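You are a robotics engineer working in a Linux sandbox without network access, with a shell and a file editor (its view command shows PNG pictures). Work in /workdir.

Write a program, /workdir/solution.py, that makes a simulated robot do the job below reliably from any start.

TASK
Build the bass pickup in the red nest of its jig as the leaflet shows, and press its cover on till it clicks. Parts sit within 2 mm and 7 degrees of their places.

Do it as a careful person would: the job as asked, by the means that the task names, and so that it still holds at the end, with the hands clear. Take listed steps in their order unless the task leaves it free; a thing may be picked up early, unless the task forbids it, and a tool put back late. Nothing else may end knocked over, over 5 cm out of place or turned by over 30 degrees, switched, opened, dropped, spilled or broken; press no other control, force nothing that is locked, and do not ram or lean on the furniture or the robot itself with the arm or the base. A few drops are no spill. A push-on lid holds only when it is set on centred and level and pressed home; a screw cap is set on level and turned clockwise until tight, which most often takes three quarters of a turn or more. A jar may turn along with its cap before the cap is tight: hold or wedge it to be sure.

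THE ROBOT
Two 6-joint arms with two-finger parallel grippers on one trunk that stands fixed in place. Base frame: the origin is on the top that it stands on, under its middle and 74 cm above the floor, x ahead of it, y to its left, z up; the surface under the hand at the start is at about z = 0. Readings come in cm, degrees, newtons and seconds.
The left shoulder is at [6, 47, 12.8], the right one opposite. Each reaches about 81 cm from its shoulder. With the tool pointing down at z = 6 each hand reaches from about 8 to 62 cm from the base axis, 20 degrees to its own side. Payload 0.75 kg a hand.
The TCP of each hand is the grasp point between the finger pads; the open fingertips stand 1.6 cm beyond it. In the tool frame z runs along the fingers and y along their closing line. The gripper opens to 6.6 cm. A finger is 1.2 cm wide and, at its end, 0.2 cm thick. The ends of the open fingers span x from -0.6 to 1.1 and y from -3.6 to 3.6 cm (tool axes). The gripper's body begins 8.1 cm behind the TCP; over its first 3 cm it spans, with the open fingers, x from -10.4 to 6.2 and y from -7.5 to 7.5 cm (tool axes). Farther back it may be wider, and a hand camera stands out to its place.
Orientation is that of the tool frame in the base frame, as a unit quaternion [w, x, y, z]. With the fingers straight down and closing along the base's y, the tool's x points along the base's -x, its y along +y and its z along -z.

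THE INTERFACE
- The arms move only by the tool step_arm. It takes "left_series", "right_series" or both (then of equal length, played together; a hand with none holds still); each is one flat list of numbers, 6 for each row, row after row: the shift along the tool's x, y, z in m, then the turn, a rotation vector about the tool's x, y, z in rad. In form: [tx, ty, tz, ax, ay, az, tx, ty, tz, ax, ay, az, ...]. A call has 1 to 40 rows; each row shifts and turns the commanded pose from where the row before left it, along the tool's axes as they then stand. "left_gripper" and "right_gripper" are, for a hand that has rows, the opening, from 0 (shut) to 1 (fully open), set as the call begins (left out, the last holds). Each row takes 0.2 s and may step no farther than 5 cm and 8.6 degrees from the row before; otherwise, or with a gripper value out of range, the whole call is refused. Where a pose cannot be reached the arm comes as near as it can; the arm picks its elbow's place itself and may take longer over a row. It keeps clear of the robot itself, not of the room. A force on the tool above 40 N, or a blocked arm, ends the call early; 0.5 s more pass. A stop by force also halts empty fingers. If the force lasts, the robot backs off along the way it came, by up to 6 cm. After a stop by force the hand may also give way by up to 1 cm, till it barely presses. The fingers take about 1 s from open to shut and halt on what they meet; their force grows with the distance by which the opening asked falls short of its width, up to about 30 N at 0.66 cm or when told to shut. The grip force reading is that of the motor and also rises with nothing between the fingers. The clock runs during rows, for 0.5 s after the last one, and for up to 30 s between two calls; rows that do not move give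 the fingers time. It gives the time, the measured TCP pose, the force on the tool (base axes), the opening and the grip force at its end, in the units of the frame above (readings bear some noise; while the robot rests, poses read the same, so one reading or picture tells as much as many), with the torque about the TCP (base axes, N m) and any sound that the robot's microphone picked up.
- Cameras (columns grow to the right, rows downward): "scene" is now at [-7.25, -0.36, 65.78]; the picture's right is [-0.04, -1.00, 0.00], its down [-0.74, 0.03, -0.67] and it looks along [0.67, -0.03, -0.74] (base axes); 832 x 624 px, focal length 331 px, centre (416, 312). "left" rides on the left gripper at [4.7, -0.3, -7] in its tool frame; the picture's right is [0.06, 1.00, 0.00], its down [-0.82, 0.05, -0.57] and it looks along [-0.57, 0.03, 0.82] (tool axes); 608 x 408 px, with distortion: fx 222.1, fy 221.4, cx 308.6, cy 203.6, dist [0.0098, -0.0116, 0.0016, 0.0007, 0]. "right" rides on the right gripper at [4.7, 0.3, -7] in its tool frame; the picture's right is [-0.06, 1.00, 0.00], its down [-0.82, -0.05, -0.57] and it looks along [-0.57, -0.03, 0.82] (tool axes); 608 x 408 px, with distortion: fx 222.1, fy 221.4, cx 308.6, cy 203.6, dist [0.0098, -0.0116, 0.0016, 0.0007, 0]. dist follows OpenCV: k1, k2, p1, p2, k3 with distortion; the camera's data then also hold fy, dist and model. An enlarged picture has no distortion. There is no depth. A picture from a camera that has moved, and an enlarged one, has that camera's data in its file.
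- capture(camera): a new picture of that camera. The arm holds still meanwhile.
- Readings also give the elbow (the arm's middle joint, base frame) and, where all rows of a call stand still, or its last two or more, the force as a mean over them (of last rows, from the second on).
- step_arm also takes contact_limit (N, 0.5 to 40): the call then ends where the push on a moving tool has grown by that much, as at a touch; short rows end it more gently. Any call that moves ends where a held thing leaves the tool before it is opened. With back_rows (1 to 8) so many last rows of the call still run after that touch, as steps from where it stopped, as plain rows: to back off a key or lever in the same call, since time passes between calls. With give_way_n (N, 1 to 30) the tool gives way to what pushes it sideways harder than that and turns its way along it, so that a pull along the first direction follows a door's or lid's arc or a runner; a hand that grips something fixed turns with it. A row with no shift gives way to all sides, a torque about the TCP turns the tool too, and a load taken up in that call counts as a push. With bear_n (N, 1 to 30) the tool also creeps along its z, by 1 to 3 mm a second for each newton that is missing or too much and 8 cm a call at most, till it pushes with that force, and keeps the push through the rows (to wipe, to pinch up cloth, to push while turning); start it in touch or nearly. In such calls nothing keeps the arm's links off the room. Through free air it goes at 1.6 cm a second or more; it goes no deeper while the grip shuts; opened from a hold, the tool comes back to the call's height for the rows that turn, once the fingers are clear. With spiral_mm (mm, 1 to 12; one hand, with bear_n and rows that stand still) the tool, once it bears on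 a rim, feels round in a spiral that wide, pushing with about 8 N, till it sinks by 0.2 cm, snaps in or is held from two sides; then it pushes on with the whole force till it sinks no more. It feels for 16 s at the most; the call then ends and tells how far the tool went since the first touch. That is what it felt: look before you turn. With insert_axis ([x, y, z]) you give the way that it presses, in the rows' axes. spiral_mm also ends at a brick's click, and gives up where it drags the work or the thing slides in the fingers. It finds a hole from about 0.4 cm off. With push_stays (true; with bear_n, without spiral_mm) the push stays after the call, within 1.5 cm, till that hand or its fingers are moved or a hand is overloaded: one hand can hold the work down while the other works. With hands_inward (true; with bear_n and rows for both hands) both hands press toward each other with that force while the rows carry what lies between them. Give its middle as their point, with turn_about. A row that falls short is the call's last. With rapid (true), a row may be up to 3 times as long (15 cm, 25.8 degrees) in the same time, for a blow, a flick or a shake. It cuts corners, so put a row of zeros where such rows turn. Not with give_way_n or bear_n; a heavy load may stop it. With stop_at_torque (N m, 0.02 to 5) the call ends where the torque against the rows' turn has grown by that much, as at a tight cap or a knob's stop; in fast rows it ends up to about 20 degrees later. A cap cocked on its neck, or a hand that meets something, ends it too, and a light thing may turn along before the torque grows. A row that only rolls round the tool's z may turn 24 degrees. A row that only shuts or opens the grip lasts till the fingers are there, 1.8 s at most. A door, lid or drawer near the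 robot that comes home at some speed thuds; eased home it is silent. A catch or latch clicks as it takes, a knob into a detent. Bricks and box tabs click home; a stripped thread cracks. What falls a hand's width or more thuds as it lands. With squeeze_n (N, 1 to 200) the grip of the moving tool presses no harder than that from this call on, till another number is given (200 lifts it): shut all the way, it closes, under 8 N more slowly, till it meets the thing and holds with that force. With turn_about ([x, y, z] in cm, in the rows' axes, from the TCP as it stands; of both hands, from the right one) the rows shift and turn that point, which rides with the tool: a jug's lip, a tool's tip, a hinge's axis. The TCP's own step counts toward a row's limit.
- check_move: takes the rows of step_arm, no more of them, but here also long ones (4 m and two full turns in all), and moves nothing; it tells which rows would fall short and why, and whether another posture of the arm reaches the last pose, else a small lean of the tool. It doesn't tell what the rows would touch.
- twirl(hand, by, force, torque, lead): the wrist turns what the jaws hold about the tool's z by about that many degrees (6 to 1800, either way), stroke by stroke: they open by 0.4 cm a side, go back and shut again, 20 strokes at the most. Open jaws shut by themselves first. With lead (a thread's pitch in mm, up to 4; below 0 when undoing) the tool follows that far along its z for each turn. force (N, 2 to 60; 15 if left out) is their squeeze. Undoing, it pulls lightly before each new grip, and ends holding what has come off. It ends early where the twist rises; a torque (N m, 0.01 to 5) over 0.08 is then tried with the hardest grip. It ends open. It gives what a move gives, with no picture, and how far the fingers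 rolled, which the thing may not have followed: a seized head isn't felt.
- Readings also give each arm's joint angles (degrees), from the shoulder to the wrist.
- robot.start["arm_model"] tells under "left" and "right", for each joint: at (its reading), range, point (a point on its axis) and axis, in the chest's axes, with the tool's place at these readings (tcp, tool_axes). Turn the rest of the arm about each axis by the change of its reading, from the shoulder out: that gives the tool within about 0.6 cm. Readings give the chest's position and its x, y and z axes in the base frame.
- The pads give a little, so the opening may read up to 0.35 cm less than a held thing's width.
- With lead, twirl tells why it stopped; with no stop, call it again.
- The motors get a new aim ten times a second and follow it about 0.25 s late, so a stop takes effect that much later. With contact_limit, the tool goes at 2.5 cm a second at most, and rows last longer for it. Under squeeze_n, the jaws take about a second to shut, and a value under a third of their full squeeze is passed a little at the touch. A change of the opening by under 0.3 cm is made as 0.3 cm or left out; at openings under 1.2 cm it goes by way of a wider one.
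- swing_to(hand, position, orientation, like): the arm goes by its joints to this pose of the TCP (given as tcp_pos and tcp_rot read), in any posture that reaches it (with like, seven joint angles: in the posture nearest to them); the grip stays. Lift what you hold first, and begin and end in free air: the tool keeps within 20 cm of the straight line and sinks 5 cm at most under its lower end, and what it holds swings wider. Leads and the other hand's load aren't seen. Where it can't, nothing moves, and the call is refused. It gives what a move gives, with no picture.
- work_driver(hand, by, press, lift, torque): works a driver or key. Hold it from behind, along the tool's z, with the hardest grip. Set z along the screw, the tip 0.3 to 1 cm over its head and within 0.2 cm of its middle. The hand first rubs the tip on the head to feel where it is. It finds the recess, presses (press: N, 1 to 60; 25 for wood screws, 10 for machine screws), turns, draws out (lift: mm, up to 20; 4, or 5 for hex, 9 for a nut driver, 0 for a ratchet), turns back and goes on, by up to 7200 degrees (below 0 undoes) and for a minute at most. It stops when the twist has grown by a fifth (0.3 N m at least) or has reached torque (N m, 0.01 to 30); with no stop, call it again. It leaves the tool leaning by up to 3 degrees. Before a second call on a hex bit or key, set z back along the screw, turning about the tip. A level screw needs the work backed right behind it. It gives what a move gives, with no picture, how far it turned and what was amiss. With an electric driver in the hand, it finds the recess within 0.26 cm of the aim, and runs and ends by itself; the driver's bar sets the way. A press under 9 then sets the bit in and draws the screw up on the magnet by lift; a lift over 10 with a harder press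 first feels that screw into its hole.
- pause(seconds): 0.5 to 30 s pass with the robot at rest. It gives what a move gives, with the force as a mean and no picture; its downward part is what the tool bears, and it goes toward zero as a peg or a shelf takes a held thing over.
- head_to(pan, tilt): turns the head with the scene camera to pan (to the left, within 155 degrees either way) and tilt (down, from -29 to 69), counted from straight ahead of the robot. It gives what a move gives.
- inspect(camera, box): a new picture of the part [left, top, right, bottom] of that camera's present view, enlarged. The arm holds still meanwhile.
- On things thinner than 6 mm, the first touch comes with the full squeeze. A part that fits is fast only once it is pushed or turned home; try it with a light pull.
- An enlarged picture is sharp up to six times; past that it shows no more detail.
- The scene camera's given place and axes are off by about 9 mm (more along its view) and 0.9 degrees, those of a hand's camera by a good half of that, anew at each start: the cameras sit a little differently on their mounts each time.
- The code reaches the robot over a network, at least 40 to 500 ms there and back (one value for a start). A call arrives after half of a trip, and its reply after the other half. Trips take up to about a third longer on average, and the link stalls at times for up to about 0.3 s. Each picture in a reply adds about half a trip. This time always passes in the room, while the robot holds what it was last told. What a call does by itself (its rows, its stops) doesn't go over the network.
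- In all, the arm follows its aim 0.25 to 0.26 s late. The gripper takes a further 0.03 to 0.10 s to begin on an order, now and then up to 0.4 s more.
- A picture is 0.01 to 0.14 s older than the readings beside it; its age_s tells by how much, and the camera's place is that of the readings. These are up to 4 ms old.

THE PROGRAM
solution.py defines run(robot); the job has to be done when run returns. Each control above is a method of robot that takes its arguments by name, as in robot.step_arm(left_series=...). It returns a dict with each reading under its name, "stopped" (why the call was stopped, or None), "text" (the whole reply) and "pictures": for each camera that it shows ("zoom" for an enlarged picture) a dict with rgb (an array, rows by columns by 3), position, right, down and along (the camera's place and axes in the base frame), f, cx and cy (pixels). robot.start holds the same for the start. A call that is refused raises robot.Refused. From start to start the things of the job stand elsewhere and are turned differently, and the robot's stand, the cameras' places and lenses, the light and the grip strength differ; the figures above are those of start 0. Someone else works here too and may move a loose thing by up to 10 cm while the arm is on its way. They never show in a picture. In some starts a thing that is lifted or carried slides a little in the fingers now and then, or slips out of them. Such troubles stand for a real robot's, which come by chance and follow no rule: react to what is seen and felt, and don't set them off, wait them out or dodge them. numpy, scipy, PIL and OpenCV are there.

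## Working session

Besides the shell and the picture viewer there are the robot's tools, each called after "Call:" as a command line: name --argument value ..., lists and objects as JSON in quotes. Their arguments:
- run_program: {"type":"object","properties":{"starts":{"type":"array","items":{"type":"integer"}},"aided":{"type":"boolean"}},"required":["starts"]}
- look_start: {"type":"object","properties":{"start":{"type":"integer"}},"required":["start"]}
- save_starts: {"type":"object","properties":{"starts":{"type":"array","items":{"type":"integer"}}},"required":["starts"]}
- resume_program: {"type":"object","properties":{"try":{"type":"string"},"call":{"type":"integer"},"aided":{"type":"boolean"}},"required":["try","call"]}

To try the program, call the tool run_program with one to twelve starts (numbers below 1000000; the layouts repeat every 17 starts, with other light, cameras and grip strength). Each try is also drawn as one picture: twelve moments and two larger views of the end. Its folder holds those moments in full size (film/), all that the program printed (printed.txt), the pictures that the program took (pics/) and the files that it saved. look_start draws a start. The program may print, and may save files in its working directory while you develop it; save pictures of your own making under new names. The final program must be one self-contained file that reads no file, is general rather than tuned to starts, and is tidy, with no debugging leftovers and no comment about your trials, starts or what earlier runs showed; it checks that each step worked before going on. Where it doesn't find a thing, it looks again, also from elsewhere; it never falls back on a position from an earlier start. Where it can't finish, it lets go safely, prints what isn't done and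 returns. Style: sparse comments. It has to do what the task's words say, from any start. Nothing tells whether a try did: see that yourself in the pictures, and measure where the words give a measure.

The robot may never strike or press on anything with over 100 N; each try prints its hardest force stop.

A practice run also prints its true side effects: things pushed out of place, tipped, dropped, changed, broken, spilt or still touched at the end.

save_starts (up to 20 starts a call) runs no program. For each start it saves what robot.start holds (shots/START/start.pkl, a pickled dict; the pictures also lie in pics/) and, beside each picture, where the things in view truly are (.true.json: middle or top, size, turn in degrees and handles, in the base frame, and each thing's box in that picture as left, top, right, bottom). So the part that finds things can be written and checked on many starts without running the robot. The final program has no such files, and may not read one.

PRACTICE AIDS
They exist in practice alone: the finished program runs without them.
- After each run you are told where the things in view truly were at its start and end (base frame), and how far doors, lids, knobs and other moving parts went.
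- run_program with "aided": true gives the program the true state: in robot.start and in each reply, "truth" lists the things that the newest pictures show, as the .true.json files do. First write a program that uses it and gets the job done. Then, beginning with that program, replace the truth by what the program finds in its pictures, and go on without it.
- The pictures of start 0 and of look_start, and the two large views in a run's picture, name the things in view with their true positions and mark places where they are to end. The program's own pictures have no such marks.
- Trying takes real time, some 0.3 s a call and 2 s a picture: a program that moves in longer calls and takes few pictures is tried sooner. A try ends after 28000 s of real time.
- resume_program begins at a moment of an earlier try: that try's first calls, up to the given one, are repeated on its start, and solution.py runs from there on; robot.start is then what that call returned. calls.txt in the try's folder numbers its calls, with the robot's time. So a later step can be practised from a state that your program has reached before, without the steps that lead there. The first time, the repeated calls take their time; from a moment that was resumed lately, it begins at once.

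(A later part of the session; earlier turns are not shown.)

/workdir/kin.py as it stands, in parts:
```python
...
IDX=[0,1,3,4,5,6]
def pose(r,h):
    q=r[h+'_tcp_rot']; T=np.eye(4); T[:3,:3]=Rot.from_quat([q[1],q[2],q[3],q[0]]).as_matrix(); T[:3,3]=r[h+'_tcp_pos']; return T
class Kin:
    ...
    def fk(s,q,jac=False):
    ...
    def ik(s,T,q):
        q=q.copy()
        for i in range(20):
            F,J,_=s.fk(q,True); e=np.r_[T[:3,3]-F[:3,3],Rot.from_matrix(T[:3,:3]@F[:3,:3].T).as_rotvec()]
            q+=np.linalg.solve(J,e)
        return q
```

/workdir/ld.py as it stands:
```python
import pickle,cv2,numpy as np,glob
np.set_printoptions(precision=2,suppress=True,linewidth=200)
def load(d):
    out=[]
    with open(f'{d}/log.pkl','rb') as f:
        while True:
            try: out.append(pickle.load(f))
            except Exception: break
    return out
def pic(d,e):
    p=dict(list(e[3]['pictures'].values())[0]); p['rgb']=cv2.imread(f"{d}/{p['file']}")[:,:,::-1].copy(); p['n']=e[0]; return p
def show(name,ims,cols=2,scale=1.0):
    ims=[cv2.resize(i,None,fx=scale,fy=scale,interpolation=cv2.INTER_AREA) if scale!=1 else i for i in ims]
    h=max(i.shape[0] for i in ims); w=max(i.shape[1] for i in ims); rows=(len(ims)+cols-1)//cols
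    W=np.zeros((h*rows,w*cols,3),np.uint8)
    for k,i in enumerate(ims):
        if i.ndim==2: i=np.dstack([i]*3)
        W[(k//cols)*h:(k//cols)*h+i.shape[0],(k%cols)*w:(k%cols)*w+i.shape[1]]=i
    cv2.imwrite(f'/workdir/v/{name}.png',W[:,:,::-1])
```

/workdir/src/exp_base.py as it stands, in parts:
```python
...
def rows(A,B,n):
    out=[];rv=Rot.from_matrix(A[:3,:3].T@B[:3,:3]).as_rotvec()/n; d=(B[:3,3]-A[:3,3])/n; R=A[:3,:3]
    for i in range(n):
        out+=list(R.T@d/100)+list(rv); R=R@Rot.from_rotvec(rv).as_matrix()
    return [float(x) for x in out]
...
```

```bash
cd /workdir
python3 - <<'EOF'
from kin import *
import ld
np.set_printoptions(precision=2,suppress=True,linewidth=200)
st=pickle.load(open('shots/0/start.pkl','rb')); K=Kin(st,'left')
log=pickle.load(open('runs/003_start0/log.pkl','rb'))
E=[];Tq=[]
for tag,cmd,r in log:
    q=np.radians(np.array(r['left_joint angles'])[IDX]); M=pose(r,'left')
    qc=K.ik(cmd,q); qm=K.ik(M,q); J=K.fk(qm,True)[1]; J[:3]/=100
    E.append(np.degrees(qm-qc)); Tq.append(J.T@np.r_[r['left_ft_force'],r['left_ft_torque']])
E=np.array(E);Tq=np.array(Tq)
for j in range(6):
    a,b=np.polyfit(E[:,j],Tq[:,j],1); print(j,'Nm/deg',round(a,3),'Nm/rad',round(a*57.3,1),'err at zero torque',round(-b/a,2),'res Nm',np.std(Tq[:,j]-a*E[:,j]-b).round(3),'range',Tq[:,j].min().round(2),Tq[:,j].max().round(2))
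# large moves
for d in ['runs/006_start6','runs/006_start7','runs/006_start12']:
  L=ld.load(d)
  for h in ('left','right'):
    K=Kin(L[0][3],h); cmd=pose(L[0][3],h); R=[]; 
    for e in L:
        if e[1]=='step_arm' and h+'_series' in e[2]:
            q=np.radians(np.array(e[3][h+'_joint angles'])[IDX]); rows=np.array(e[2][h+'_series']).reshape(-1,6); hist=[]
            for row in rows:
                D=np.eye(4); D[:3,3]=row[:3]*100; D[:3,:3]=Rot.from_rotvec(row[3:]).as_matrix(); cmd=cmd@D; hist.append(cmd)
            if e[4]=='fingers' or len(rows)<6 or np.abs(rows[-1]).max()>0: continue
            qc=K.ik(cmd,q); qp=K.ik(hist[-5],qc); qm=K.ik(pose(e[3],h),q); J=K.fk(qm,True)[1]; J[:3]/=100
            R.append(np.r_[np.degrees(qc-qp),np.degrees(qm-qc),J.T@np.r_[e[3][h+'_ft_force'],e[3][h+'_ft_torque']]])
    R=np.array(R); R=R[np.abs(R[:,6:12]).max(1)<4]
    s=''
    for j in range(6):
        up=R[R[:,j]>0.6]; dn=R[R[:,j]<-0.6]; a,b=np.polyfit(R[:,6+j],R[:,12+j],1)
        s+=f" |{np.median(up[:,6+j]):.2f}({np.std(up[:,6+j]):.2f}) {np.median(dn[:,6+j]):.2f}({np.std(dn[:,6+j]):.2f}) k{a:.2f} z{-b/a:.2f}"
    print(d[-7:],h[0],s)
EOF
```

```text
0 Nm/deg 0.988 Nm/rad 56.6 err at zero torque 0.1 res Nm 0.213 range -0.59 0.66
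1 Nm/deg 0.175 Nm/rad 10.0 err at zero torque -0.39 res Nm 0.71 range -1.34 1.38
2 Nm/deg 3.949 Nm/rad 226.3 err at zero torque -0.12 res Nm 0.659 range -2.55 2.76
3 Nm/deg -0.39 Nm/rad -22.4 err at zero torque -0.29 res Nm 0.115 range -0.26 0.31
4 Nm/deg -2.249 Nm/rad -128.9 err at zero torque 0.05 res Nm 0.644 range -1.69 1.62
5 Nm/deg 0.066 Nm/rad 3.8 err at zero torque 0.21 res Nm 0.021 range -0.05 0.05
_start6 l  |nan(nan) -0.26(0.00) k-0.78 z-0.25 |-0.31(0.00) 0.83(0.00) k0.02 z16.31 |-0.69(0.18) 0.08(0.00) k4.30 z-0.33 |nan(nan) nan(nan) k0.13 z0.28 |0.27(0.05) 0.16(0.00) k-10.51 z0.24 |0.06(0.08) -0.24(0.00) k-0.06 z-0.11
_start6 r  |-0.18(0.26) -0.75(0.52) k0.15 z-0.08 |-0.37(0.30) 1.66(0.90) k-0.22 z-0.20 |-0.64(0.42) 0.17(0.54) k2.80 z-0.10 |-0.22(0.13) -0.01(0.35) k-0.03 z0.10 |0.04(0.13) 0.34(0.26) k-1.71 z-0.14 |-0.41(0.29) -0.01(0.40) k0.02 z-0.26
_start7 l  |-0.94(0.98) -0.16(0.16) k0.12 z-0.05 |-0.25(0.57) 1.66(0.50) k0.07 z3.28 |0.20(0.77) 0.08(0.57) k-0.23 z-4.83 |-0.31(0.62) -0.11(0.29) k-0.01 z-2.08 |0.13(0.00) -0.60(0.81) k0.37 z1.19 |-1.77(1.17) -1.07(0.97) k0.00 z0.16
_start7 r  |0.01(0.00) -1.51(0.00) k-0.04 z-2.11 |-0.83(0.14) 0.73(0.07) k0.01 z34.74 |-0.30(0.07) 0.59(0.00) k5.48 z0.06 |-0.50(0.00) nan(nan) k0.11 z0.34 |0.04(0.08) 0.23(0.09) k2.65 z0.32 |-0.09(0.12) 0.35(0.76) k-0.02 z0.07
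start12 l  |0.01(0.00) -0.05(0.28) k-0.08 z0.68 |-0.43(0.58) 1.22(0.57) k-0.22 z-0.08 |-0.56(0.28) 1.00(0.60) k1.87 z0.01 |-0.54(0.44) nan(nan) k0.06 z-0.63 |-0.48(0.09) 0.25(0.33) k-0.84 z-0.20 |-0.04(0.22) 0.57(0.34) k0.05 z0.39
start12 r  |-0.16(0.00) -1.20(0.93) k-0.02 z-0.91 |-0.66(0.20) 1.37(0.71) k-0.17 z-0.67 |-0.20(0.23) 0.61(0.47) k3.14 z0.33 |-0.40(0.07) -0.02(0.12) k0.04 z-0.00 |-0.19(0.44) 0.24(0.21) k-0.99 z-0.50 |-0.07(0.21) 0.30(0.70) k-0.02 z0.06
numpy/_core/fromnumeric.py:3860: RuntimeWarning: Mean of empty slice.
  return _methods._mean(a, axis=axis, dtype=dtype,
numpy/_core/_methods.py:144: RuntimeWarning: invalid value encountered in scalar divide
  ret = ret.dtype.type(ret / rcount)
numpy/_core/_methods.py:222: RuntimeWarning: Degrees of freedom <= 0 for slice
  ret = _var(a, axis=axis, dtype=dtype, out=out, ddof=ddof,
numpy/_core/_methods.py:180: RuntimeWarning: invalid value encountered in divide
  arrmean = um.true_divide(arrmean, div, out=arrmean,
numpy/_core/_methods.py:214: RuntimeWarning: invalid value encountered in scalar divide
  ret = ret.dtype.type(ret / rcount)
```

```bash
cd /workdir; python3 - <<'EOF' 2>&1 | sed 's/ \+/ /g'
from kin import *
import ld
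np.set_printoptions(precision=2,suppress=True,linewidth=200)
d='runs/006_start7';h='left'
L=ld.load(d)
K=Kin(L[0][3],h); cmd=pose(L[0][3],h); t=0
for k,e in enumerate(L[:62]):
    if e[1]=='step_arm' and h+'_series' in e[2]:
        q=np.radians(np.array(e[3][h+'_joint angles'])[IDX]); rows=np.array(e[2][h+'_series']).reshape(-1,6); hist=[]
        for row in rows:
            D=np.eye(4); D[:3,3]=row[:3]*100; D[:3,:3]=Rot.from_rotvec(row[3:]).as_matrix(); cmd=cmd@D; hist.append(cmd)
        qc=K.ik(cmd,q); qm=K.ik(pose(e[3],h),q)
        extra=[l for l in e[3]['text'].split('\n') if not l.startswith(('left','right','chest','head','time'))]
        print(e[0],len(rows),e[3]['time'],np.degrees(qc).round(0),np.degrees(qm-qc),(pose(e[3],h)-cmd)[:3,3],e[3]['stopped'] or '',extra or '')
st=pickle.load(open('shots/0/start.pkl','rb')); K=Kin(st,'left')
log=pickle.load(open('runs/003_start0/log.pkl','rb'))
E=[];Tq=[];W=[]
for tag,cmd,r in log:
    q=np.radians(np.array(r['left_joint angles'])[IDX]); M=pose(r,'left')
    qc=K.ik(cmd,q); qm=K.ik(M,q); J=K.fk(qm,True)[1]; J[:3]/=100
    E.append(np.r_[np.degrees(qm-qc),1]); Tq.append(np.r_[J[:3].T@r['left_ft_force'],J[3:].T@r['left_ft_torque']])
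E=np.array(E);Tq=np.array(Tq)
for j in range(12):
    c=np.linalg.lstsq(E[:,[0,1,2,4,6]],Tq[:,j],rcond=None)[0]; print(j,c,np.std(Tq[:,j]-E[:,[0,1,2,4,6]]@c).round(2))
EOF
```

```text
1 9 2.5 [ -8. -26. 113. -0. 93. -8.] [-0.33 0.73 -0.29 0.73 0.13 -0.17] [ 0.21 -0.1 -0.13] 
7 8 11.4 [ 47. -21. 129. 0. 73. 47.] [-0.26 -0.92 -0.59 0.23 0.61 -0.21] [ 0.06 -0.02 0.67] 
8 7 14.0 [ 47. -21. 129. 0. 73. 47.] [ 0.21 -0.8 -0.55 -0.11 0.62 0.24] [-0.01 -0.06 0.6 ] 
10 7 16.8 [ 47. -21. 129. 0. 73. 47.] [ 0.02 -0.88 -0.4 0.14 0.47 0.1 ] [-0.03 -0.05 0.56] 
12 7 20.2 [ 47. -21. 129. 0. 73. 47.] [ 0.14 -0.72 -0.43 -0.02 0.5 0.14] [-0.02 -0.05 0.51] 
14 25 26.5 [ 51. 17. 87. -0. 76. -113.] [ 0.17 -0.77 0.66 -0.26 -0.58 0.44] [-0.1 0.06 0.25] 
16 24 32.5 [ 51. 18. 85. -0. 77. -45.] [ 0.07 -0.45 -0.41 -0.03 0.17 -0.05] [ 0.05 -0.12 0.56] 
18 15 36.7 [ 51. 11. 91. -0. 72. -39.] [ 0.17 1.71 -0.45 -0.21 0.1 0.37] [ 0.09 -0.21 -1.04] 
20 18 41.5 [ 51. 19. 88. -0. 73. -68.] [ 0.11 -0.53 -0.51 0.01 0.22 0.29] [ 0.06 -0.2 0.66] 
22 16 46.0 [ 50. 19. 86. -0. 74. -24.] [ 0.01 -0.49 -0.47 0.04 0.12 0.38] [ 0.11 -0.17 0.62] 
24 23 51.8 [ 50. 5. 107. 0. 55. 123.] [ 0.09 1.49 -0.64 -0.11 0.63 0.25] [ 0.03 -0.09 -0.76] 
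26 25 58.0 [ 51. 17. 80. -0. 82. -43.] [ 0.04 -0.61 0.24 0.08 -0.1 0.32] [-0.11 0.04 0.34] 
28 24 64.0 [ 50. 16. 82. 0. 82. 116.] [ 0.19 0.63 -0.26 -0.06 0.08 0.01] [-0.03 -0.17 -0.35] 
30 28 70.9 [ 49. 2. 104. 0. 59. 78.] [-0.03 1.26 -0.2 0.29 0.24 -0.38] [-0.02 -0.08 -0.8 ] 
32 27 77.5 [69. 35. 65. 0. 65. 83.] [ 0.05 -0.3 0.08 -0.13 0.47 -0.14] [-0.07 0.16 0.21] 
34 19 82.5 [ 69. 31. 61. -0. 73. -28.] [ 0.4 2.31 -0.55 -0.87 0.36 0.72] [-0.04 -0.16 -1.94] 
36 11 86.0 [69. 32. 62. -0. 71. -8.] [ 0.27 1.66 0.8 -0.37 -1.02 -1.26] [-0.12 -0.09 -2.03] 
38 8 89.0 [69. 32. 61. 0. 72. 4.] [ 0.3 1.62 0.75 -0.26 -0.82 -1.54] [-0.19 -0.08 -1.97] 
40 15 93.2 [ 70. 33. 64. -0. 68. -74.] [ 0.29 1.64 0.61 -0.75 -0.9 -1.05] [-0.04 -0.02 -1.9 ] 
42 26 99.7 [ 70. 31. 72. -0. 59. -96.] [ 0.18 1.75 0.65 -0.34 -1.13 -1.31] [-0.08 0.01 -1.99] 
44 31 107.1 [ 70. 34. 66. -0. 64. -114.] [ 0.19 1.44 1.15 -0.28 -1.42 -1.07] [-0.14 0.1 -1.99] 
46 33 114.9 [ 69. 31. 65. 0. 69. 117.] [ 0. 1.7 0.43 -0.23 -0.86 -1.4 ] [ 0.11 -0.07 -1.84] 
48 21 120.3 [69. 36. 64. -0. 65. -8.] [ 0.1 2.08 -0.02 -0.21 -0.55 -1.26] [-0.01 -0.06 -2.01] 
50 21 125.8 [ 66. -11. 127. 0. 64. 98.] [-1.28 0.97 0.7 -0.49 -1.86 -2.85] [ 0.77 0.15 -0.79] 
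52 21 131.2 [ 66. -8. 128. 0. 60. 34.] [-1.03 -0.67 0.9 -0.61 -2.06 -2.23] [ 0.71 0.08 -0.08] 
54 14 135.2 [ 66. -23. 143. 0. 44. 42.] [-1.92 1.09 0.89 0.52 -2.47 -3.79] [ 0.76 0.12 -0.73] 
56 18 140.0 [ 68. -10. 127. -0. 62. -68.] [-1.15 -0.83 1.25 -0.74 -1.82 -1.94] [ 0.69 0.36 -0.18] 
58 32 147.7 [ 33. 20. 90. 0. 70. 125.] [ 0. 0.48 -1.06 0.49 -0.49 -1.89] [ 0.5 -0.52 0.16] 
60 24 153.7 [33. 21. 88. 0. 71. 33.] [-0.22 0.31 -1.54 0.6 -0.22 -1.77] [ 0.69 -0.49 0.53] 
0 [ 0.98 0.05 -0.11 -0.18 -0.11] 0.21
1 [-0.02 0.59 2.15 -0.2 0.18] 0.33
2 [ 0.29 -0.7 4. 0.18 0.68] 0.57
3 [ 0.43 0.02 -0.03 -0.08 -0.05] 0.09
4 [ 0.24 -0.78 1.86 0.23 0.4 ] 0.29
5 [-0. 0. -0. -0. -0.] 0.0
6 [-0.1 0. 0. -0.01 0. ] 0.02
7 [ 0.05 -0.01 -0.08 0.58 -0.03] 0.08
8 [ 0.05 -0.01 -0.08 0.58 -0.03] 0.08
9 [ 0.04 -0. 0.01 0.01 0.01] 0.02
10 [ 0.05 -0.01 -0.08 0.58 -0.03] 0.08
11 [ 0.1 -0. -0. 0. -0. ] 0.02
```

```bash
cd /workdir; ls; ls src; cat src/a_geom.py src/b_shape.py
```

```text
cal.pkl
fing.pkl
geo.py
jigfit.pkl
kin.py
ld.py
pics
runs
shots
solution.py
src
start0
t1.py
t2.py
t3.py
t4.py
t5.py
tl.py
tl.txt
v
a_geom.py
b_shape.py
c_models.py
d_vision.py
dev.py
e1.py
e2.py
e3.py
exp_base.py
"""Builds the bass pickup in the red nest of its jig. Lengths are in cm, angles in radians."""
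import cv2
import numpy as np
from scipy.spatial.transform import Rotation

DEG = np.pi / 180
UP = np.array([0.0, 0.0, 1.0])


# ---------------------------------------------------------------- rigid poses

def rot(v):
    return cv2.Rodrigues(np.asarray(v, float))[0]


def rotvec(R):
    return Rotation.from_matrix(R[:3, :3]).as_rotvec()


def pose(p=(0, 0, 0), R=None):
    T = np.eye(4)
    T[:3, 3] = p
    if R is not None:
        T[:3, :3] = R
    return T


def flat(x, y, z=0.0, yaw=0.0):
    return pose((x, y, z), rot(UP * yaw))


def inv(T):
    return pose(-T[:3, :3].T @ T[:3, 3], T[:3, :3].T)


def carry(T, P):
    return np.asarray(P, float) @ T[:3, :3].T + T[:3, 3]


def nudge(T, d):
    """Shifts T by d[:3] and turns it by d[3:] about its own origin, both in the outer frame's axes."""
    return pose(T[:3, 3] + d[:3], rot(d[3:]) @ T[:3, :3])


def gap(A, B):
    """The nudge that takes B to A."""
    return np.r_[A[:3, 3] - B[:3, 3], rotvec(A[:3, :3] @ B[:3, :3].T)]


def lifted(T, dz):
    return pose(T[:3, 3] + UP * dz, T[:3, :3])


def yaw_of(T):
    return np.arctan2(T[1, 0], T[0, 0])


def lean_of(T):
    return np.arccos(np.clip(T[2, 2], -1, 1))


def wrap(a, period=2 * np.pi):
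    return (a + period / 2) % period - period / 2


def unit(v):
    return v / (np.linalg.norm(v, axis=-1, keepdims=True) + 1e-12)


def norm(v):
    return float(np.linalg.norm(v))


def spread(xy, z, tilt, yaw):
    """Information matrix of a pose from its standard deviations (cm, cm, degrees, degrees)."""
    return np.diag(1 / np.array([xy, xy, z, tilt * DEG, tilt * DEG, yaw * DEG]) ** 2)


# ---------------------------------------------------------------- models of the things

class Outline:
    """A rectangle with round corners, which also serves for circles."""

    def __init__(self, length, width, radius=0.0, x=0.0, y=0.0):
        self.half = np.array([length, width]) / 2 - radius
        self.radius = radius
        self.mid = np.array([x, y])

    def distance(self, xy):
        q = np.abs(xy - self.mid) - self.half
        return np.linalg.norm(np.maximum(q, 0), axis=-1) + np.minimum(q.max(-1), 0) - self.radius

    def corners(self, count):
        a = (np.arange(4 * count) + 0.5) * np.pi / 2 / count
        n = np.c_[np.cos(a), np.sin(a)]
        return self.mid + np.sign(n) * self.half + n * self.radius, n

    def samples(self, step):
        P, N = [], []
        if self.radius > 0:
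            p, n = self.corners(max(4, round(self.radius * 2.2 / step)))
            P.append(p)
            N.append(n)
        for k in (0, 1):
            if self.half[k] < 0.02:
                continue
            count = max(4, round(2 * self.half[k] / step))
            end = self.half[k] - (0.06 if self.radius == 0 else step / 2)
            for side in (-1, 1):
                p, n = np.zeros((count, 2)), np.zeros((count, 2))
                p[:, k] = np.linspace(-end, end, count)
                p[:, 1 - k] = side * (self.half[1 - k] + self.radius)
                n[:, 1 - k] = side
                P.append(p + self.mid)
                N.append(n)
        return np.vstack(P), np.vstack(N)


def circle(radius, x=0.0, y=0.0):
    return Outline(2 * radius, 2 * radius, radius, x, y)


class Shape:
    """Sampled edges of a thing and its height map, which tells what it hides. Its origin is under its middle."""
    CELL = 0.025

    def __init__(self, name, length, width, height, step=0.2):
        self.name, self.step = name, step
        self.size = np.array([length, width, height])
        self.P, self.along, self.wall, self.facing = (np.zeros((0, 3)) for _ in range(4))
        self.weight = np.zeros(0)
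        self.corner = -self.size[:2] / 2 - 0.1
        axes = [np.arange(c, -c, self.CELL) + self.CELL / 2 for c in self.corner]
        self.grid = np.stack(np.meshgrid(*axes, indexing="ij"), -1)
        self.top = np.full(self.grid.shape[:2], -99.0)

    def add(self, P, along, weight, wall=0.0, facing=0.0):
        self.P = np.vstack([self.P, P])
        self.along = np.vstack([self.along, np.broadcast_to(along, P.shape)])
        self.wall = np.vstack([self.wall, np.broadcast_to(wall, P.shape)])
        self.facing = np.vstack([self.facing, np.broadcast_to(facing, P.shape)])
        self.weight = np.r_[self.weight, np.full(len(P), weight)]

    def edge(self, outline, z, weight=1.0, wall=0.0, keep=None):
        """A level edge; wall is the height of the face that rises from it, which has to be in view."""
        p, n = outline.samples(self.step)
        if keep is not None:
            p, n = p[keep(p)], n[keep(p)]
        if weight > 0:
            self.add(np.c_[p, np.full(len(p), z)], np.c_[-n[:, 1], n[:, 0], np.zeros(len(p))], weight, UP * wall)

    def uprights(self, outline, z0, z1, weight=1.0):
        """Sharp upright edges, or the lines where round walls turn out of view."""
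        p, n = outline.corners(9 if outline.radius > 0 else 1)
        for z in np.linspace(z0 + 0.08, z1 - 0.08, max(2, round((z1 - z0) / self.step))):
            self.add(np.c_[p, np.full(len(p), z)], UP, weight, facing=np.c_[n, np.zeros(len(p))] * (outline.radius > 0))

    def fill(self, outline, z, margin=-0.025):
        self.top[outline.distance(self.grid) < margin] = z

    def block(self, outline, z0, z1, rim=1.0, foot=1.0):
        self.fill(outline, z1)
        self.edge(outline, z1, rim)
        self.edge(outline, z0, foot, z1 - z0)

    def pocket(self, outline, z0, z1, rim=1.0, foot=1.0):
        self.fill(outline, z0, 0.025)
        self.edge(outline, z1, rim)
        self.edge(outline, z0, foot, z1 - z0)

    def hides(self, P, eye):
        """Which points (in this thing's frame) it hides from the eye."""
        ray = eye - P
        ray[np.abs(ray) < 1e-9] = 1e-9
        low = (np.r_[self.corner, 0] - P) / ray
        high = (np.r_[-self.corner, self.size[2]] - P) / ray
        enter = np.maximum(np.minimum(low, high).max(1), 0)
        leave = np.minimum(np.maximum(low, high).min(1), 1)
        hidden = np.zeros(len(P), bool)
        i = np.flatnonzero(leave > enter)
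        t = enter[i, None] + (leave - enter)[i, None] * np.linspace(0.015, 1, 28) ** 1.4
        Q = P[i, None] + ray[i, None] * t[..., None]
        cell = np.clip(((Q[..., :2] - self.corner) / self.CELL).astype(int), 0, np.array(self.top.shape) - 1)
        hidden[i] = (self.top[cell[..., 0], cell[..., 1]] > Q[..., 2] + 0.01).any(1)
        return hidden
```

```bash
cd /workdir; cat src/c_models.py src/d_vision.py
```

```text
PLATE_TOP, NEST_FLOOR, NEST_TOP = 0.8, 1.4, 1.76
FLANGE, GROOVE_FLOOR, BASE_TOP = 0.2, 0.25, 0.55
BAR_HEIGHT, COIL_HEIGHT, POLE_HEIGHT, COVER_HEIGHT = 0.92, 1.2, 2.1, 2.3
POLE_RADIUS, ROW, SIDE_GROOVE = 0.475, 1.2, 1.99
HOLES = (-2.85, -0.95, 0.95, 2.85)
SIDES = (-1, 1)


def jig_shape():
    s = Shape("jig", 15.0, 9.16, NEST_TOP, 0.25)
    s.block(Outline(15.0, 9.16, 0.8), 0, PLATE_TOP, foot=0)
    outer, inner, floor = Outline(10.25, 6.02), Outline(9.7, 5.47), Outline(8, 5.43)
    s.fill(outer, NEST_TOP)
    s.fill(inner, NEST_FLOOR, 0.025)
    s.fill(Outline(4.44, 7), PLATE_TOP, 0.025)
    s.fill(floor, NEST_FLOOR)
    for outline, low, high, keep in ((outer, PLATE_TOP, NEST_TOP, lambda p: np.abs(p[:, 0]) > 2.35),
                                     (inner, NEST_FLOOR, NEST_TOP, lambda p: np.abs(p[:, 0]) > 2.35),
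                                     (floor, PLATE_TOP, NEST_FLOOR, lambda p: np.abs(p[:, 0]) < 2.0)):
        s.edge(outline, high, keep=keep)
        s.edge(outline, low, 0.6, high - low, keep)
    s.uprights(outer, PLATE_TOP, NEST_TOP)
    for x in SIDES:
        for y in SIDES:
            s.edge(circle(0.36, 6.44 * x, 3.62 * y), PLATE_TOP + 0.03, 0.4)
            s.add(np.array([[2.22 * x, v * y, NEST_TOP] for v in (2.81, 2.87, 2.93)]), [0, 1, 0], 1.0)
    return s


def rack_shape():
    s = Shape("rack", 15.95, 8.45, 1.4, 0.25)
    s.block(Outline(15.94, 8.44, 0.5), 0, 1.4, rim=0.6, foot=0)
    for x in (-6, -2, 2, 6):
        for y in SIDES:
            s.edge(circle(0.515, x, 2.25 * y), 1.4)
    return s


def base_shape():
    s = Shape("base plate", 9.5, 5.28, 1.9)
    s.block(Outline(9.5, 5.28, 1.03), 0, FLANGE, foot=0)
    s.block(Outline(9.0, 4.8, 0.83), FLANGE, BASE_TOP, rim=0.7, foot=0.4)
    s.pocket(Outline(6.7, 1.3), GROOVE_FLOOR, BASE_TOP, foot=0.5)
    for y in SIDES:
        s.pocket(Outline(6.1, 0.58, 0, 0, SIDE_GROOVE * y), GROOVE_FLOOR, BASE_TOP, foot=0.5)
        for x in SIDES:
            pin = circle(0.16, 3.9 * x, ROW * y)
            s.fill(pin, 1.85)
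            s.uprights(pin, BASE_TOP + 0.2, 1.65, 0.6)
    return s


def bar_shape(name, length, width, height):
    s = Shape(name, length, width, height, 0.12)
    s.block(Outline(length, width), 0, height, foot=0.6)
    s.uprights(Outline(length, width), 0, height, 0.6)
    return s


def coil_shape():
    s = Shape("coil", 8.8, 2.3, COIL_HEIGHT)
    s.block(Outline(8.79, 2.3, 1.15), 0, COIL_HEIGHT, foot=0.4)
    for x in HOLES:
        s.pocket(circle(0.51, x), 0, COIL_HEIGHT, foot=0)
    for x in SIDES:
        s.pocket(circle(0.19, 3.9 * x), 0, COIL_HEIGHT, rim=0.7, foot=0)
    return s


def pole_shape():
    s = Shape("pole piece", 0.95, 0.95, POLE_HEIGHT, 0.07)
    s.fill(circle(POLE_RADIUS), POLE_HEIGHT - 0.1)
    s.fill(circle(0.39), POLE_HEIGHT)
    s.edge(circle(0.38), POLE_HEIGHT)
    s.edge(circle(POLE_RADIUS), POLE_HEIGHT - 0.095)
    s.edge(circle(POLE_RADIUS), 0.095, 0.6, 1.9)
    s.uprights(circle(POLE_RADIUS), 0.1, POLE_HEIGHT - 0.1, 0.6)
    return s


def cover_shape():
    s = Shape("cover", 9.5, 5.3, COVER_HEIGHT)
    s.block(Outline(9.5, 5.3, 1.04), 0, COVER_HEIGHT, foot=0.5)
    s.uprights(Outline(9.5, 5.3, 1.04), 0, COVER_HEIGHT)
    for x in HOLES:
        for y in SIDES:
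            s.pocket(circle(0.515, x, ROW * y), COVER_HEIGHT - 0.14, COVER_HEIGHT, foot=0.6)
    return s


def finger_shape(opening):
    """Silhouette lines of the fingers in the hand's frame: origin between the tips, x to the camera, z up."""
    s = Shape("fingers", 1, 1, 0.01)
    lines = (((0.5, 0, 0), (-0.5, 0, 0), 0.12, 0.88, 12), ((0.5, 0.154, 0), (0.905, 1.042, 2), 0.03, 1, 24),
             ((-0.5, 0, 0), (-1.176, 0.185, 2), 0.05, 1, 24), ((0.5, 0, 0), (0.5, 0.154, 0), 0.35, 0.65, 3))
    for y in SIDES:
        for a, b, first, last, count in lines:
            a, b = ((np.array(p) + [0, opening / 2 - 0.008, 0]) * [1, y, 1] for p in (a, b))
            s.add(a + (b - a) * np.linspace(first, last, count)[:, None], unit(b - a), 1.0)
    return s


JIG, RACK, BASE, COIL, POLE, COVER = jig_shape(), rack_shape(), base_shape(), coil_shape(), pole_shape(), cover_shape()
MAGNET = bar_shape("magnet", 6.6, 1.19, BAR_HEIGHT)
SPACER = bar_shape("spacer", 6.0, 0.495, BAR_HEIGHT)
HERE = np.eye(4)


# ---------------------------------------------------------------- fitting models to pictures

class View:
    """A picture without distortion, with the pose of its camera."""

    def __init__(self, picture, camera):
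        self.rgb = picture["rgb"]
        self.f = picture["f"]
        self.centre = np.array([picture["cx"], picture["cy"]]) - 0.5
        self.size = np.array(self.rgb.shape[1::-1])
        self.camera = camera
        self.light = cv2.GaussianBlur(self.rgb.astype(np.float32) + 40, (0, 0), 0.8)
        self.free = np.ones(self.rgb.shape[:2], bool)
        self.grains = {}

    def project(self, P):
        Q = carry(inv(self.camera), P)
        return self.centre + self.f * Q[..., :2] / np.maximum(Q[..., 2:], 0.5)

    def ray(self, uv):
        xy = (np.asarray(uv) - self.centre) / self.f
        return np.concatenate([xy, np.ones_like(xy[..., :1])], -1) @ self.camera[:3, :3].T

    def on_level(self, uv, z):
        d = self.ray(uv)
        return self.camera[:3, 3] + d * (z - self.camera[2, 3]) / d[..., 2:]

    def shows(self, uv, margin=3):
        inside = ((uv > margin) & (uv < self.size - 1 - margin)).all(-1)
        u = np.clip(uv, 0, self.size - 1).astype(int)
        return inside & self.free[u[..., 1], u[..., 0]]

    def sample(self, image, uv):
        uv = uv.astype(np.float32)
        return cv2.remap(image, uv[..., 0], uv[..., 1], cv2.INTER_LINEAR, borderMode=cv2.BORDER_REPLICATE)

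    def grain(self, shrink):
        """Edge directions as doubled angles, at a coarser scale."""
        if shrink not in self.grains:
            small = cv2.resize(self.light, None, fx=1 / shrink, fy=1 / shrink, interpolation=cv2.INTER_AREA)
            free = cv2.resize(self.free.astype(np.float32), small.shape[1::-1], interpolation=cv2.INTER_AREA)
            self.grains[shrink] = edge_directions(np.log(small)) * (free > 0.99)[..., None]
        return self.grains[shrink]


def edge_directions(light):
    gx, gy = cv2.Sobel(light, -1, 1, 0) / 8, cv2.Sobel(light, -1, 0, 1) / 8
    xx, yy, xy = (gx * gx).mean(2), (gy * gy).mean(2), (gx * gy).mean(2)
    return cv2.GaussianBlur(np.dstack([xx - yy, 2 * xy]) / (xx + yy + 0.03 ** 2)[..., None], (0, 0), 0.7)


def visible(view, shape, T, others=()):
    """Indices of the shape's edge samples that the view shows, with other (shape, pose) pairs in the way."""
    eye = carry(inv(T), view.camera[:3, 3])
    sight = eye - shape.P
    level = unit(sight * [1, 1, 0])
    keep = np.abs((shape.facing * level).sum(1)) < 0.088
    across = unit(np.cross(shape.along, sight))
    width = np.abs((shape.wall * across).sum(1)) * view.f / np.linalg.norm(sight, axis=1)
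    keep &= (width > 3) | ~shape.wall.any(1)
    keep &= np.abs((unit(sight) * shape.along).sum(1)) < 0.97
    i = np.flatnonzero(keep & view.shows(view.project(carry(T, shape.P))))
    i = i[~shape.hides(shape.P[i], eye)]
    for other, U in others:
        i = i[~other.hides(carry(inv(U) @ T, shape.P[i]), carry(inv(U), view.camera[:3, 3]))]
    return i


def edge_pixels(view, shape, T, i):
    P = carry(T, shape.P[i])
    uv = view.project(P)
    t = unit(view.project(P + 0.01 * shape.along[i] @ T[:3, :3].T) - uv)
    return P, uv, np.c_[-t[:, 1], t[:, 0]]


def nearest_edges(view, uv, n, reach):
    """Offset along n to the best edge near each pixel, and how distinct that edge is (0 to 1)."""
    step = 0.5 if reach < 5 else 1.0
    s = np.arange(-reach - 2 * step, reach + 2.1 * step, step)
    line = uv[:, None] + s[None, :, None] * n[:, None]
    aside = np.c_[n[:, 1], -n[:, 0]][:, None]
    profile = sum(view.sample(view.light, line + k * aside) for k in (-1.5, 0, 1.5)) / 3
    g = np.sqrt(((profile[:, 2:] - profile[:, :-2]) ** 2).mean(2)) / (2 * step)
    a, b, c = g[:, :-2], g[:, 1:-1], g[:, 2:]
    s = s[2:-2]
    contrast = b / profile[:, 2:-2].mean(2)
    distinct = contrast ** 2 / (contrast ** 2 + 0.018 ** 2) * ((b >= a) & (b > c))
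    k = (distinct * contrast ** 0.3 * np.exp(-(s / reach) ** 2 * 1.5)).argmax(1)
    a, b, c, distinct = (m[np.arange(len(k)), k] for m in (a, b, c, distinct))
    offset = s[k] + step * np.clip(0.5 * (a - c) / np.minimum(a - 2 * b + c, -1e-9), -0.5, 0.5)
    return offset, distinct


class Fit:
    """A pose found in a picture: info is what the picture tells of it, score the share of its edges that show."""

    def __init__(self, T, info, score, count, cost=0.0):
        self.T, self.info, self.score, self.count, self.cost = T, info, score, count, cost


def refine(view, pieces, T, prior, prior_info, others=(), reaches=(6, 4, 3, 2, 2)):
    """Fits a rigid group of (shape, pose in the group) pieces to the picture's edges, held by a prior pose."""
    info, score, count = np.zeros((6, 6)), 0.0, 0
    for turn, reach in enumerate(reaches):
        if turn % 2 == 0:
            placed = [(shape, T @ U) for shape, U in pieces]
            seen = [visible(view, shape, W, [*others, *placed[:k], *placed[k + 1:]])
                    for k, (shape, W) in enumerate(placed)]
        P, uv, n = map(np.vstack, zip(*(edge_pixels(view, s, T @ U, i) for (s, U), i in zip(pieces, seen))))
        weight = np.concatenate([s.weight[i] for (s, _), i in zip(pieces, seen)])
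        count = len(P)
        if count < 12:
            return Fit(T, np.zeros((6, 6)), 0.0, count)
        offset, distinct = nearest_edges(view, uv, n, reach)
        Q = carry(inv(view.camera), P)
        pull = np.c_[n, -(n * Q[:, :2]).sum(1) / Q[:, 2]] * (view.f / Q[:, 2:]) @ view.camera[:3, :3].T
        J = np.c_[pull, np.cross(P - T[:3, 3], pull)]
        # Neighbouring samples share their errors, so many tell little more than few.
        noise = (0.3 * reach) ** 2 * max(1.0, count / 60)
        d, miss = np.zeros(6), gap(prior, T)
        for _ in range(4):
            w = weight * distinct / (1 + ((offset - J @ d) / (0.3 * reach)) ** 2) / noise
            info = (J * w[:, None]).T @ J
            d = np.linalg.solve(info + prior_info, J.T @ (w * offset) + prior_info @ miss)
        T = nudge(T, d)
        score = (weight * distinct * np.exp(-((offset - J @ d) / 1.0) ** 2)).sum() / weight.sum()
    miss = gap(prior, T)
    return Fit(T, info, score, count, miss @ prior_info @ miss)


def locate(view, pieces, prior, prior_info, others=(), tries=3):
    """Searches the range that the prior leaves open, then refines the best few matches."""
    sd = np.sqrt(np.diag(np.linalg.inv(prior_info)))
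    eye = view.camera[:3, 3]
    scale = view.f / norm(prior[:3, 3] - eye)
    extent = max(shape.size.max() for shape, _ in pieces) / 2
    shrink = int(np.clip(round(scale * min(0.09, extent * 0.06)), 1, 6))
    grain = view.grain(shrink)
    reach = int(np.clip(2.5 * sd[:3].max() * scale / shrink, 3, 70))
    padded = cv2.copyMakeBorder(grain, reach, reach, reach, reach, cv2.BORDER_CONSTANT, value=0)
    span = np.arange(-reach, reach + 1) ** 2
    far = (span[:, None] + span[None]) / reach ** 2
    fine = 2.5 * shrink / scale
    placed = [(shape, prior @ U) for shape, U in pieces]
    seen = [visible(view, shape, W, [*others, *placed[:k], *placed[k + 1:]]) for k, (shape, W) in enumerate(placed)]
    stride = max(1, sum(map(len, seen)) // 220)
    seen = [i[::stride] for i in seen]

    def steps(limit, step):
        count = min(int(limit / step), 6)
        return np.arange(-count, count + 1) * max(step, limit / 6.5)

    found = []
    for yaw in steps(2.2 * sd[5], fine / extent):
        for depth in steps(2.2 * sd[2], fine / extent * view.f / scale):
            T = nudge(prior, np.r_[unit(prior[:3, 3] - eye) * depth, 0, 0, yaw])
            _, uv, n = map(np.vstack, zip(*(edge_pixels(view, s, T @ U, i) for (s, U), i in zip(pieces, seen))))
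            cells = np.clip(((uv + 0.5) / shrink).astype(int), 0, np.array(grain.shape[1::-1]) - 1)
            doubled = np.c_[n[:, 0] ** 2 - n[:, 1] ** 2, 2 * n[:, 0] * n[:, 1]].astype(np.float32)
            total = np.zeros(far.shape, np.float32)
            for (u, v), direction in zip(cells, doubled):
                total += padded[v:v + 2 * reach + 1, u:u + 2 * reach + 1] @ direction
            total = total / max(len(uv), 1) - 0.04 * far
            for _ in range(2):
                v, u = np.unravel_index(total.argmax(), total.shape)
                shift = np.array([u - reach, v - reach]) * shrink
                middle = carry(T, [0, 0, pieces[0][0].size[2]])
                moved = view.on_level(view.project(middle) + shift, middle[2]) - middle
                found.append((total[v, u], shift, nudge(T, np.r_[moved, 0, 0, 0])))
                total[max(v - 2, 0):v + 3, max(u - 2, 0):u + 3] = -1
    found.sort(key=lambda item: -item[0])
    wide = (max(6, 2.5 * shrink), max(5, 1.5 * shrink), 4, 3, 2, 2)
    fits = [refine(view, pieces, T, prior, prior_info, others, wide) for _, _, T in found[:tries]]
    return max(fits, key=lambda fit: fit.score * min(1, fit.count / 30) - 0.004 * fit.cost)
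```

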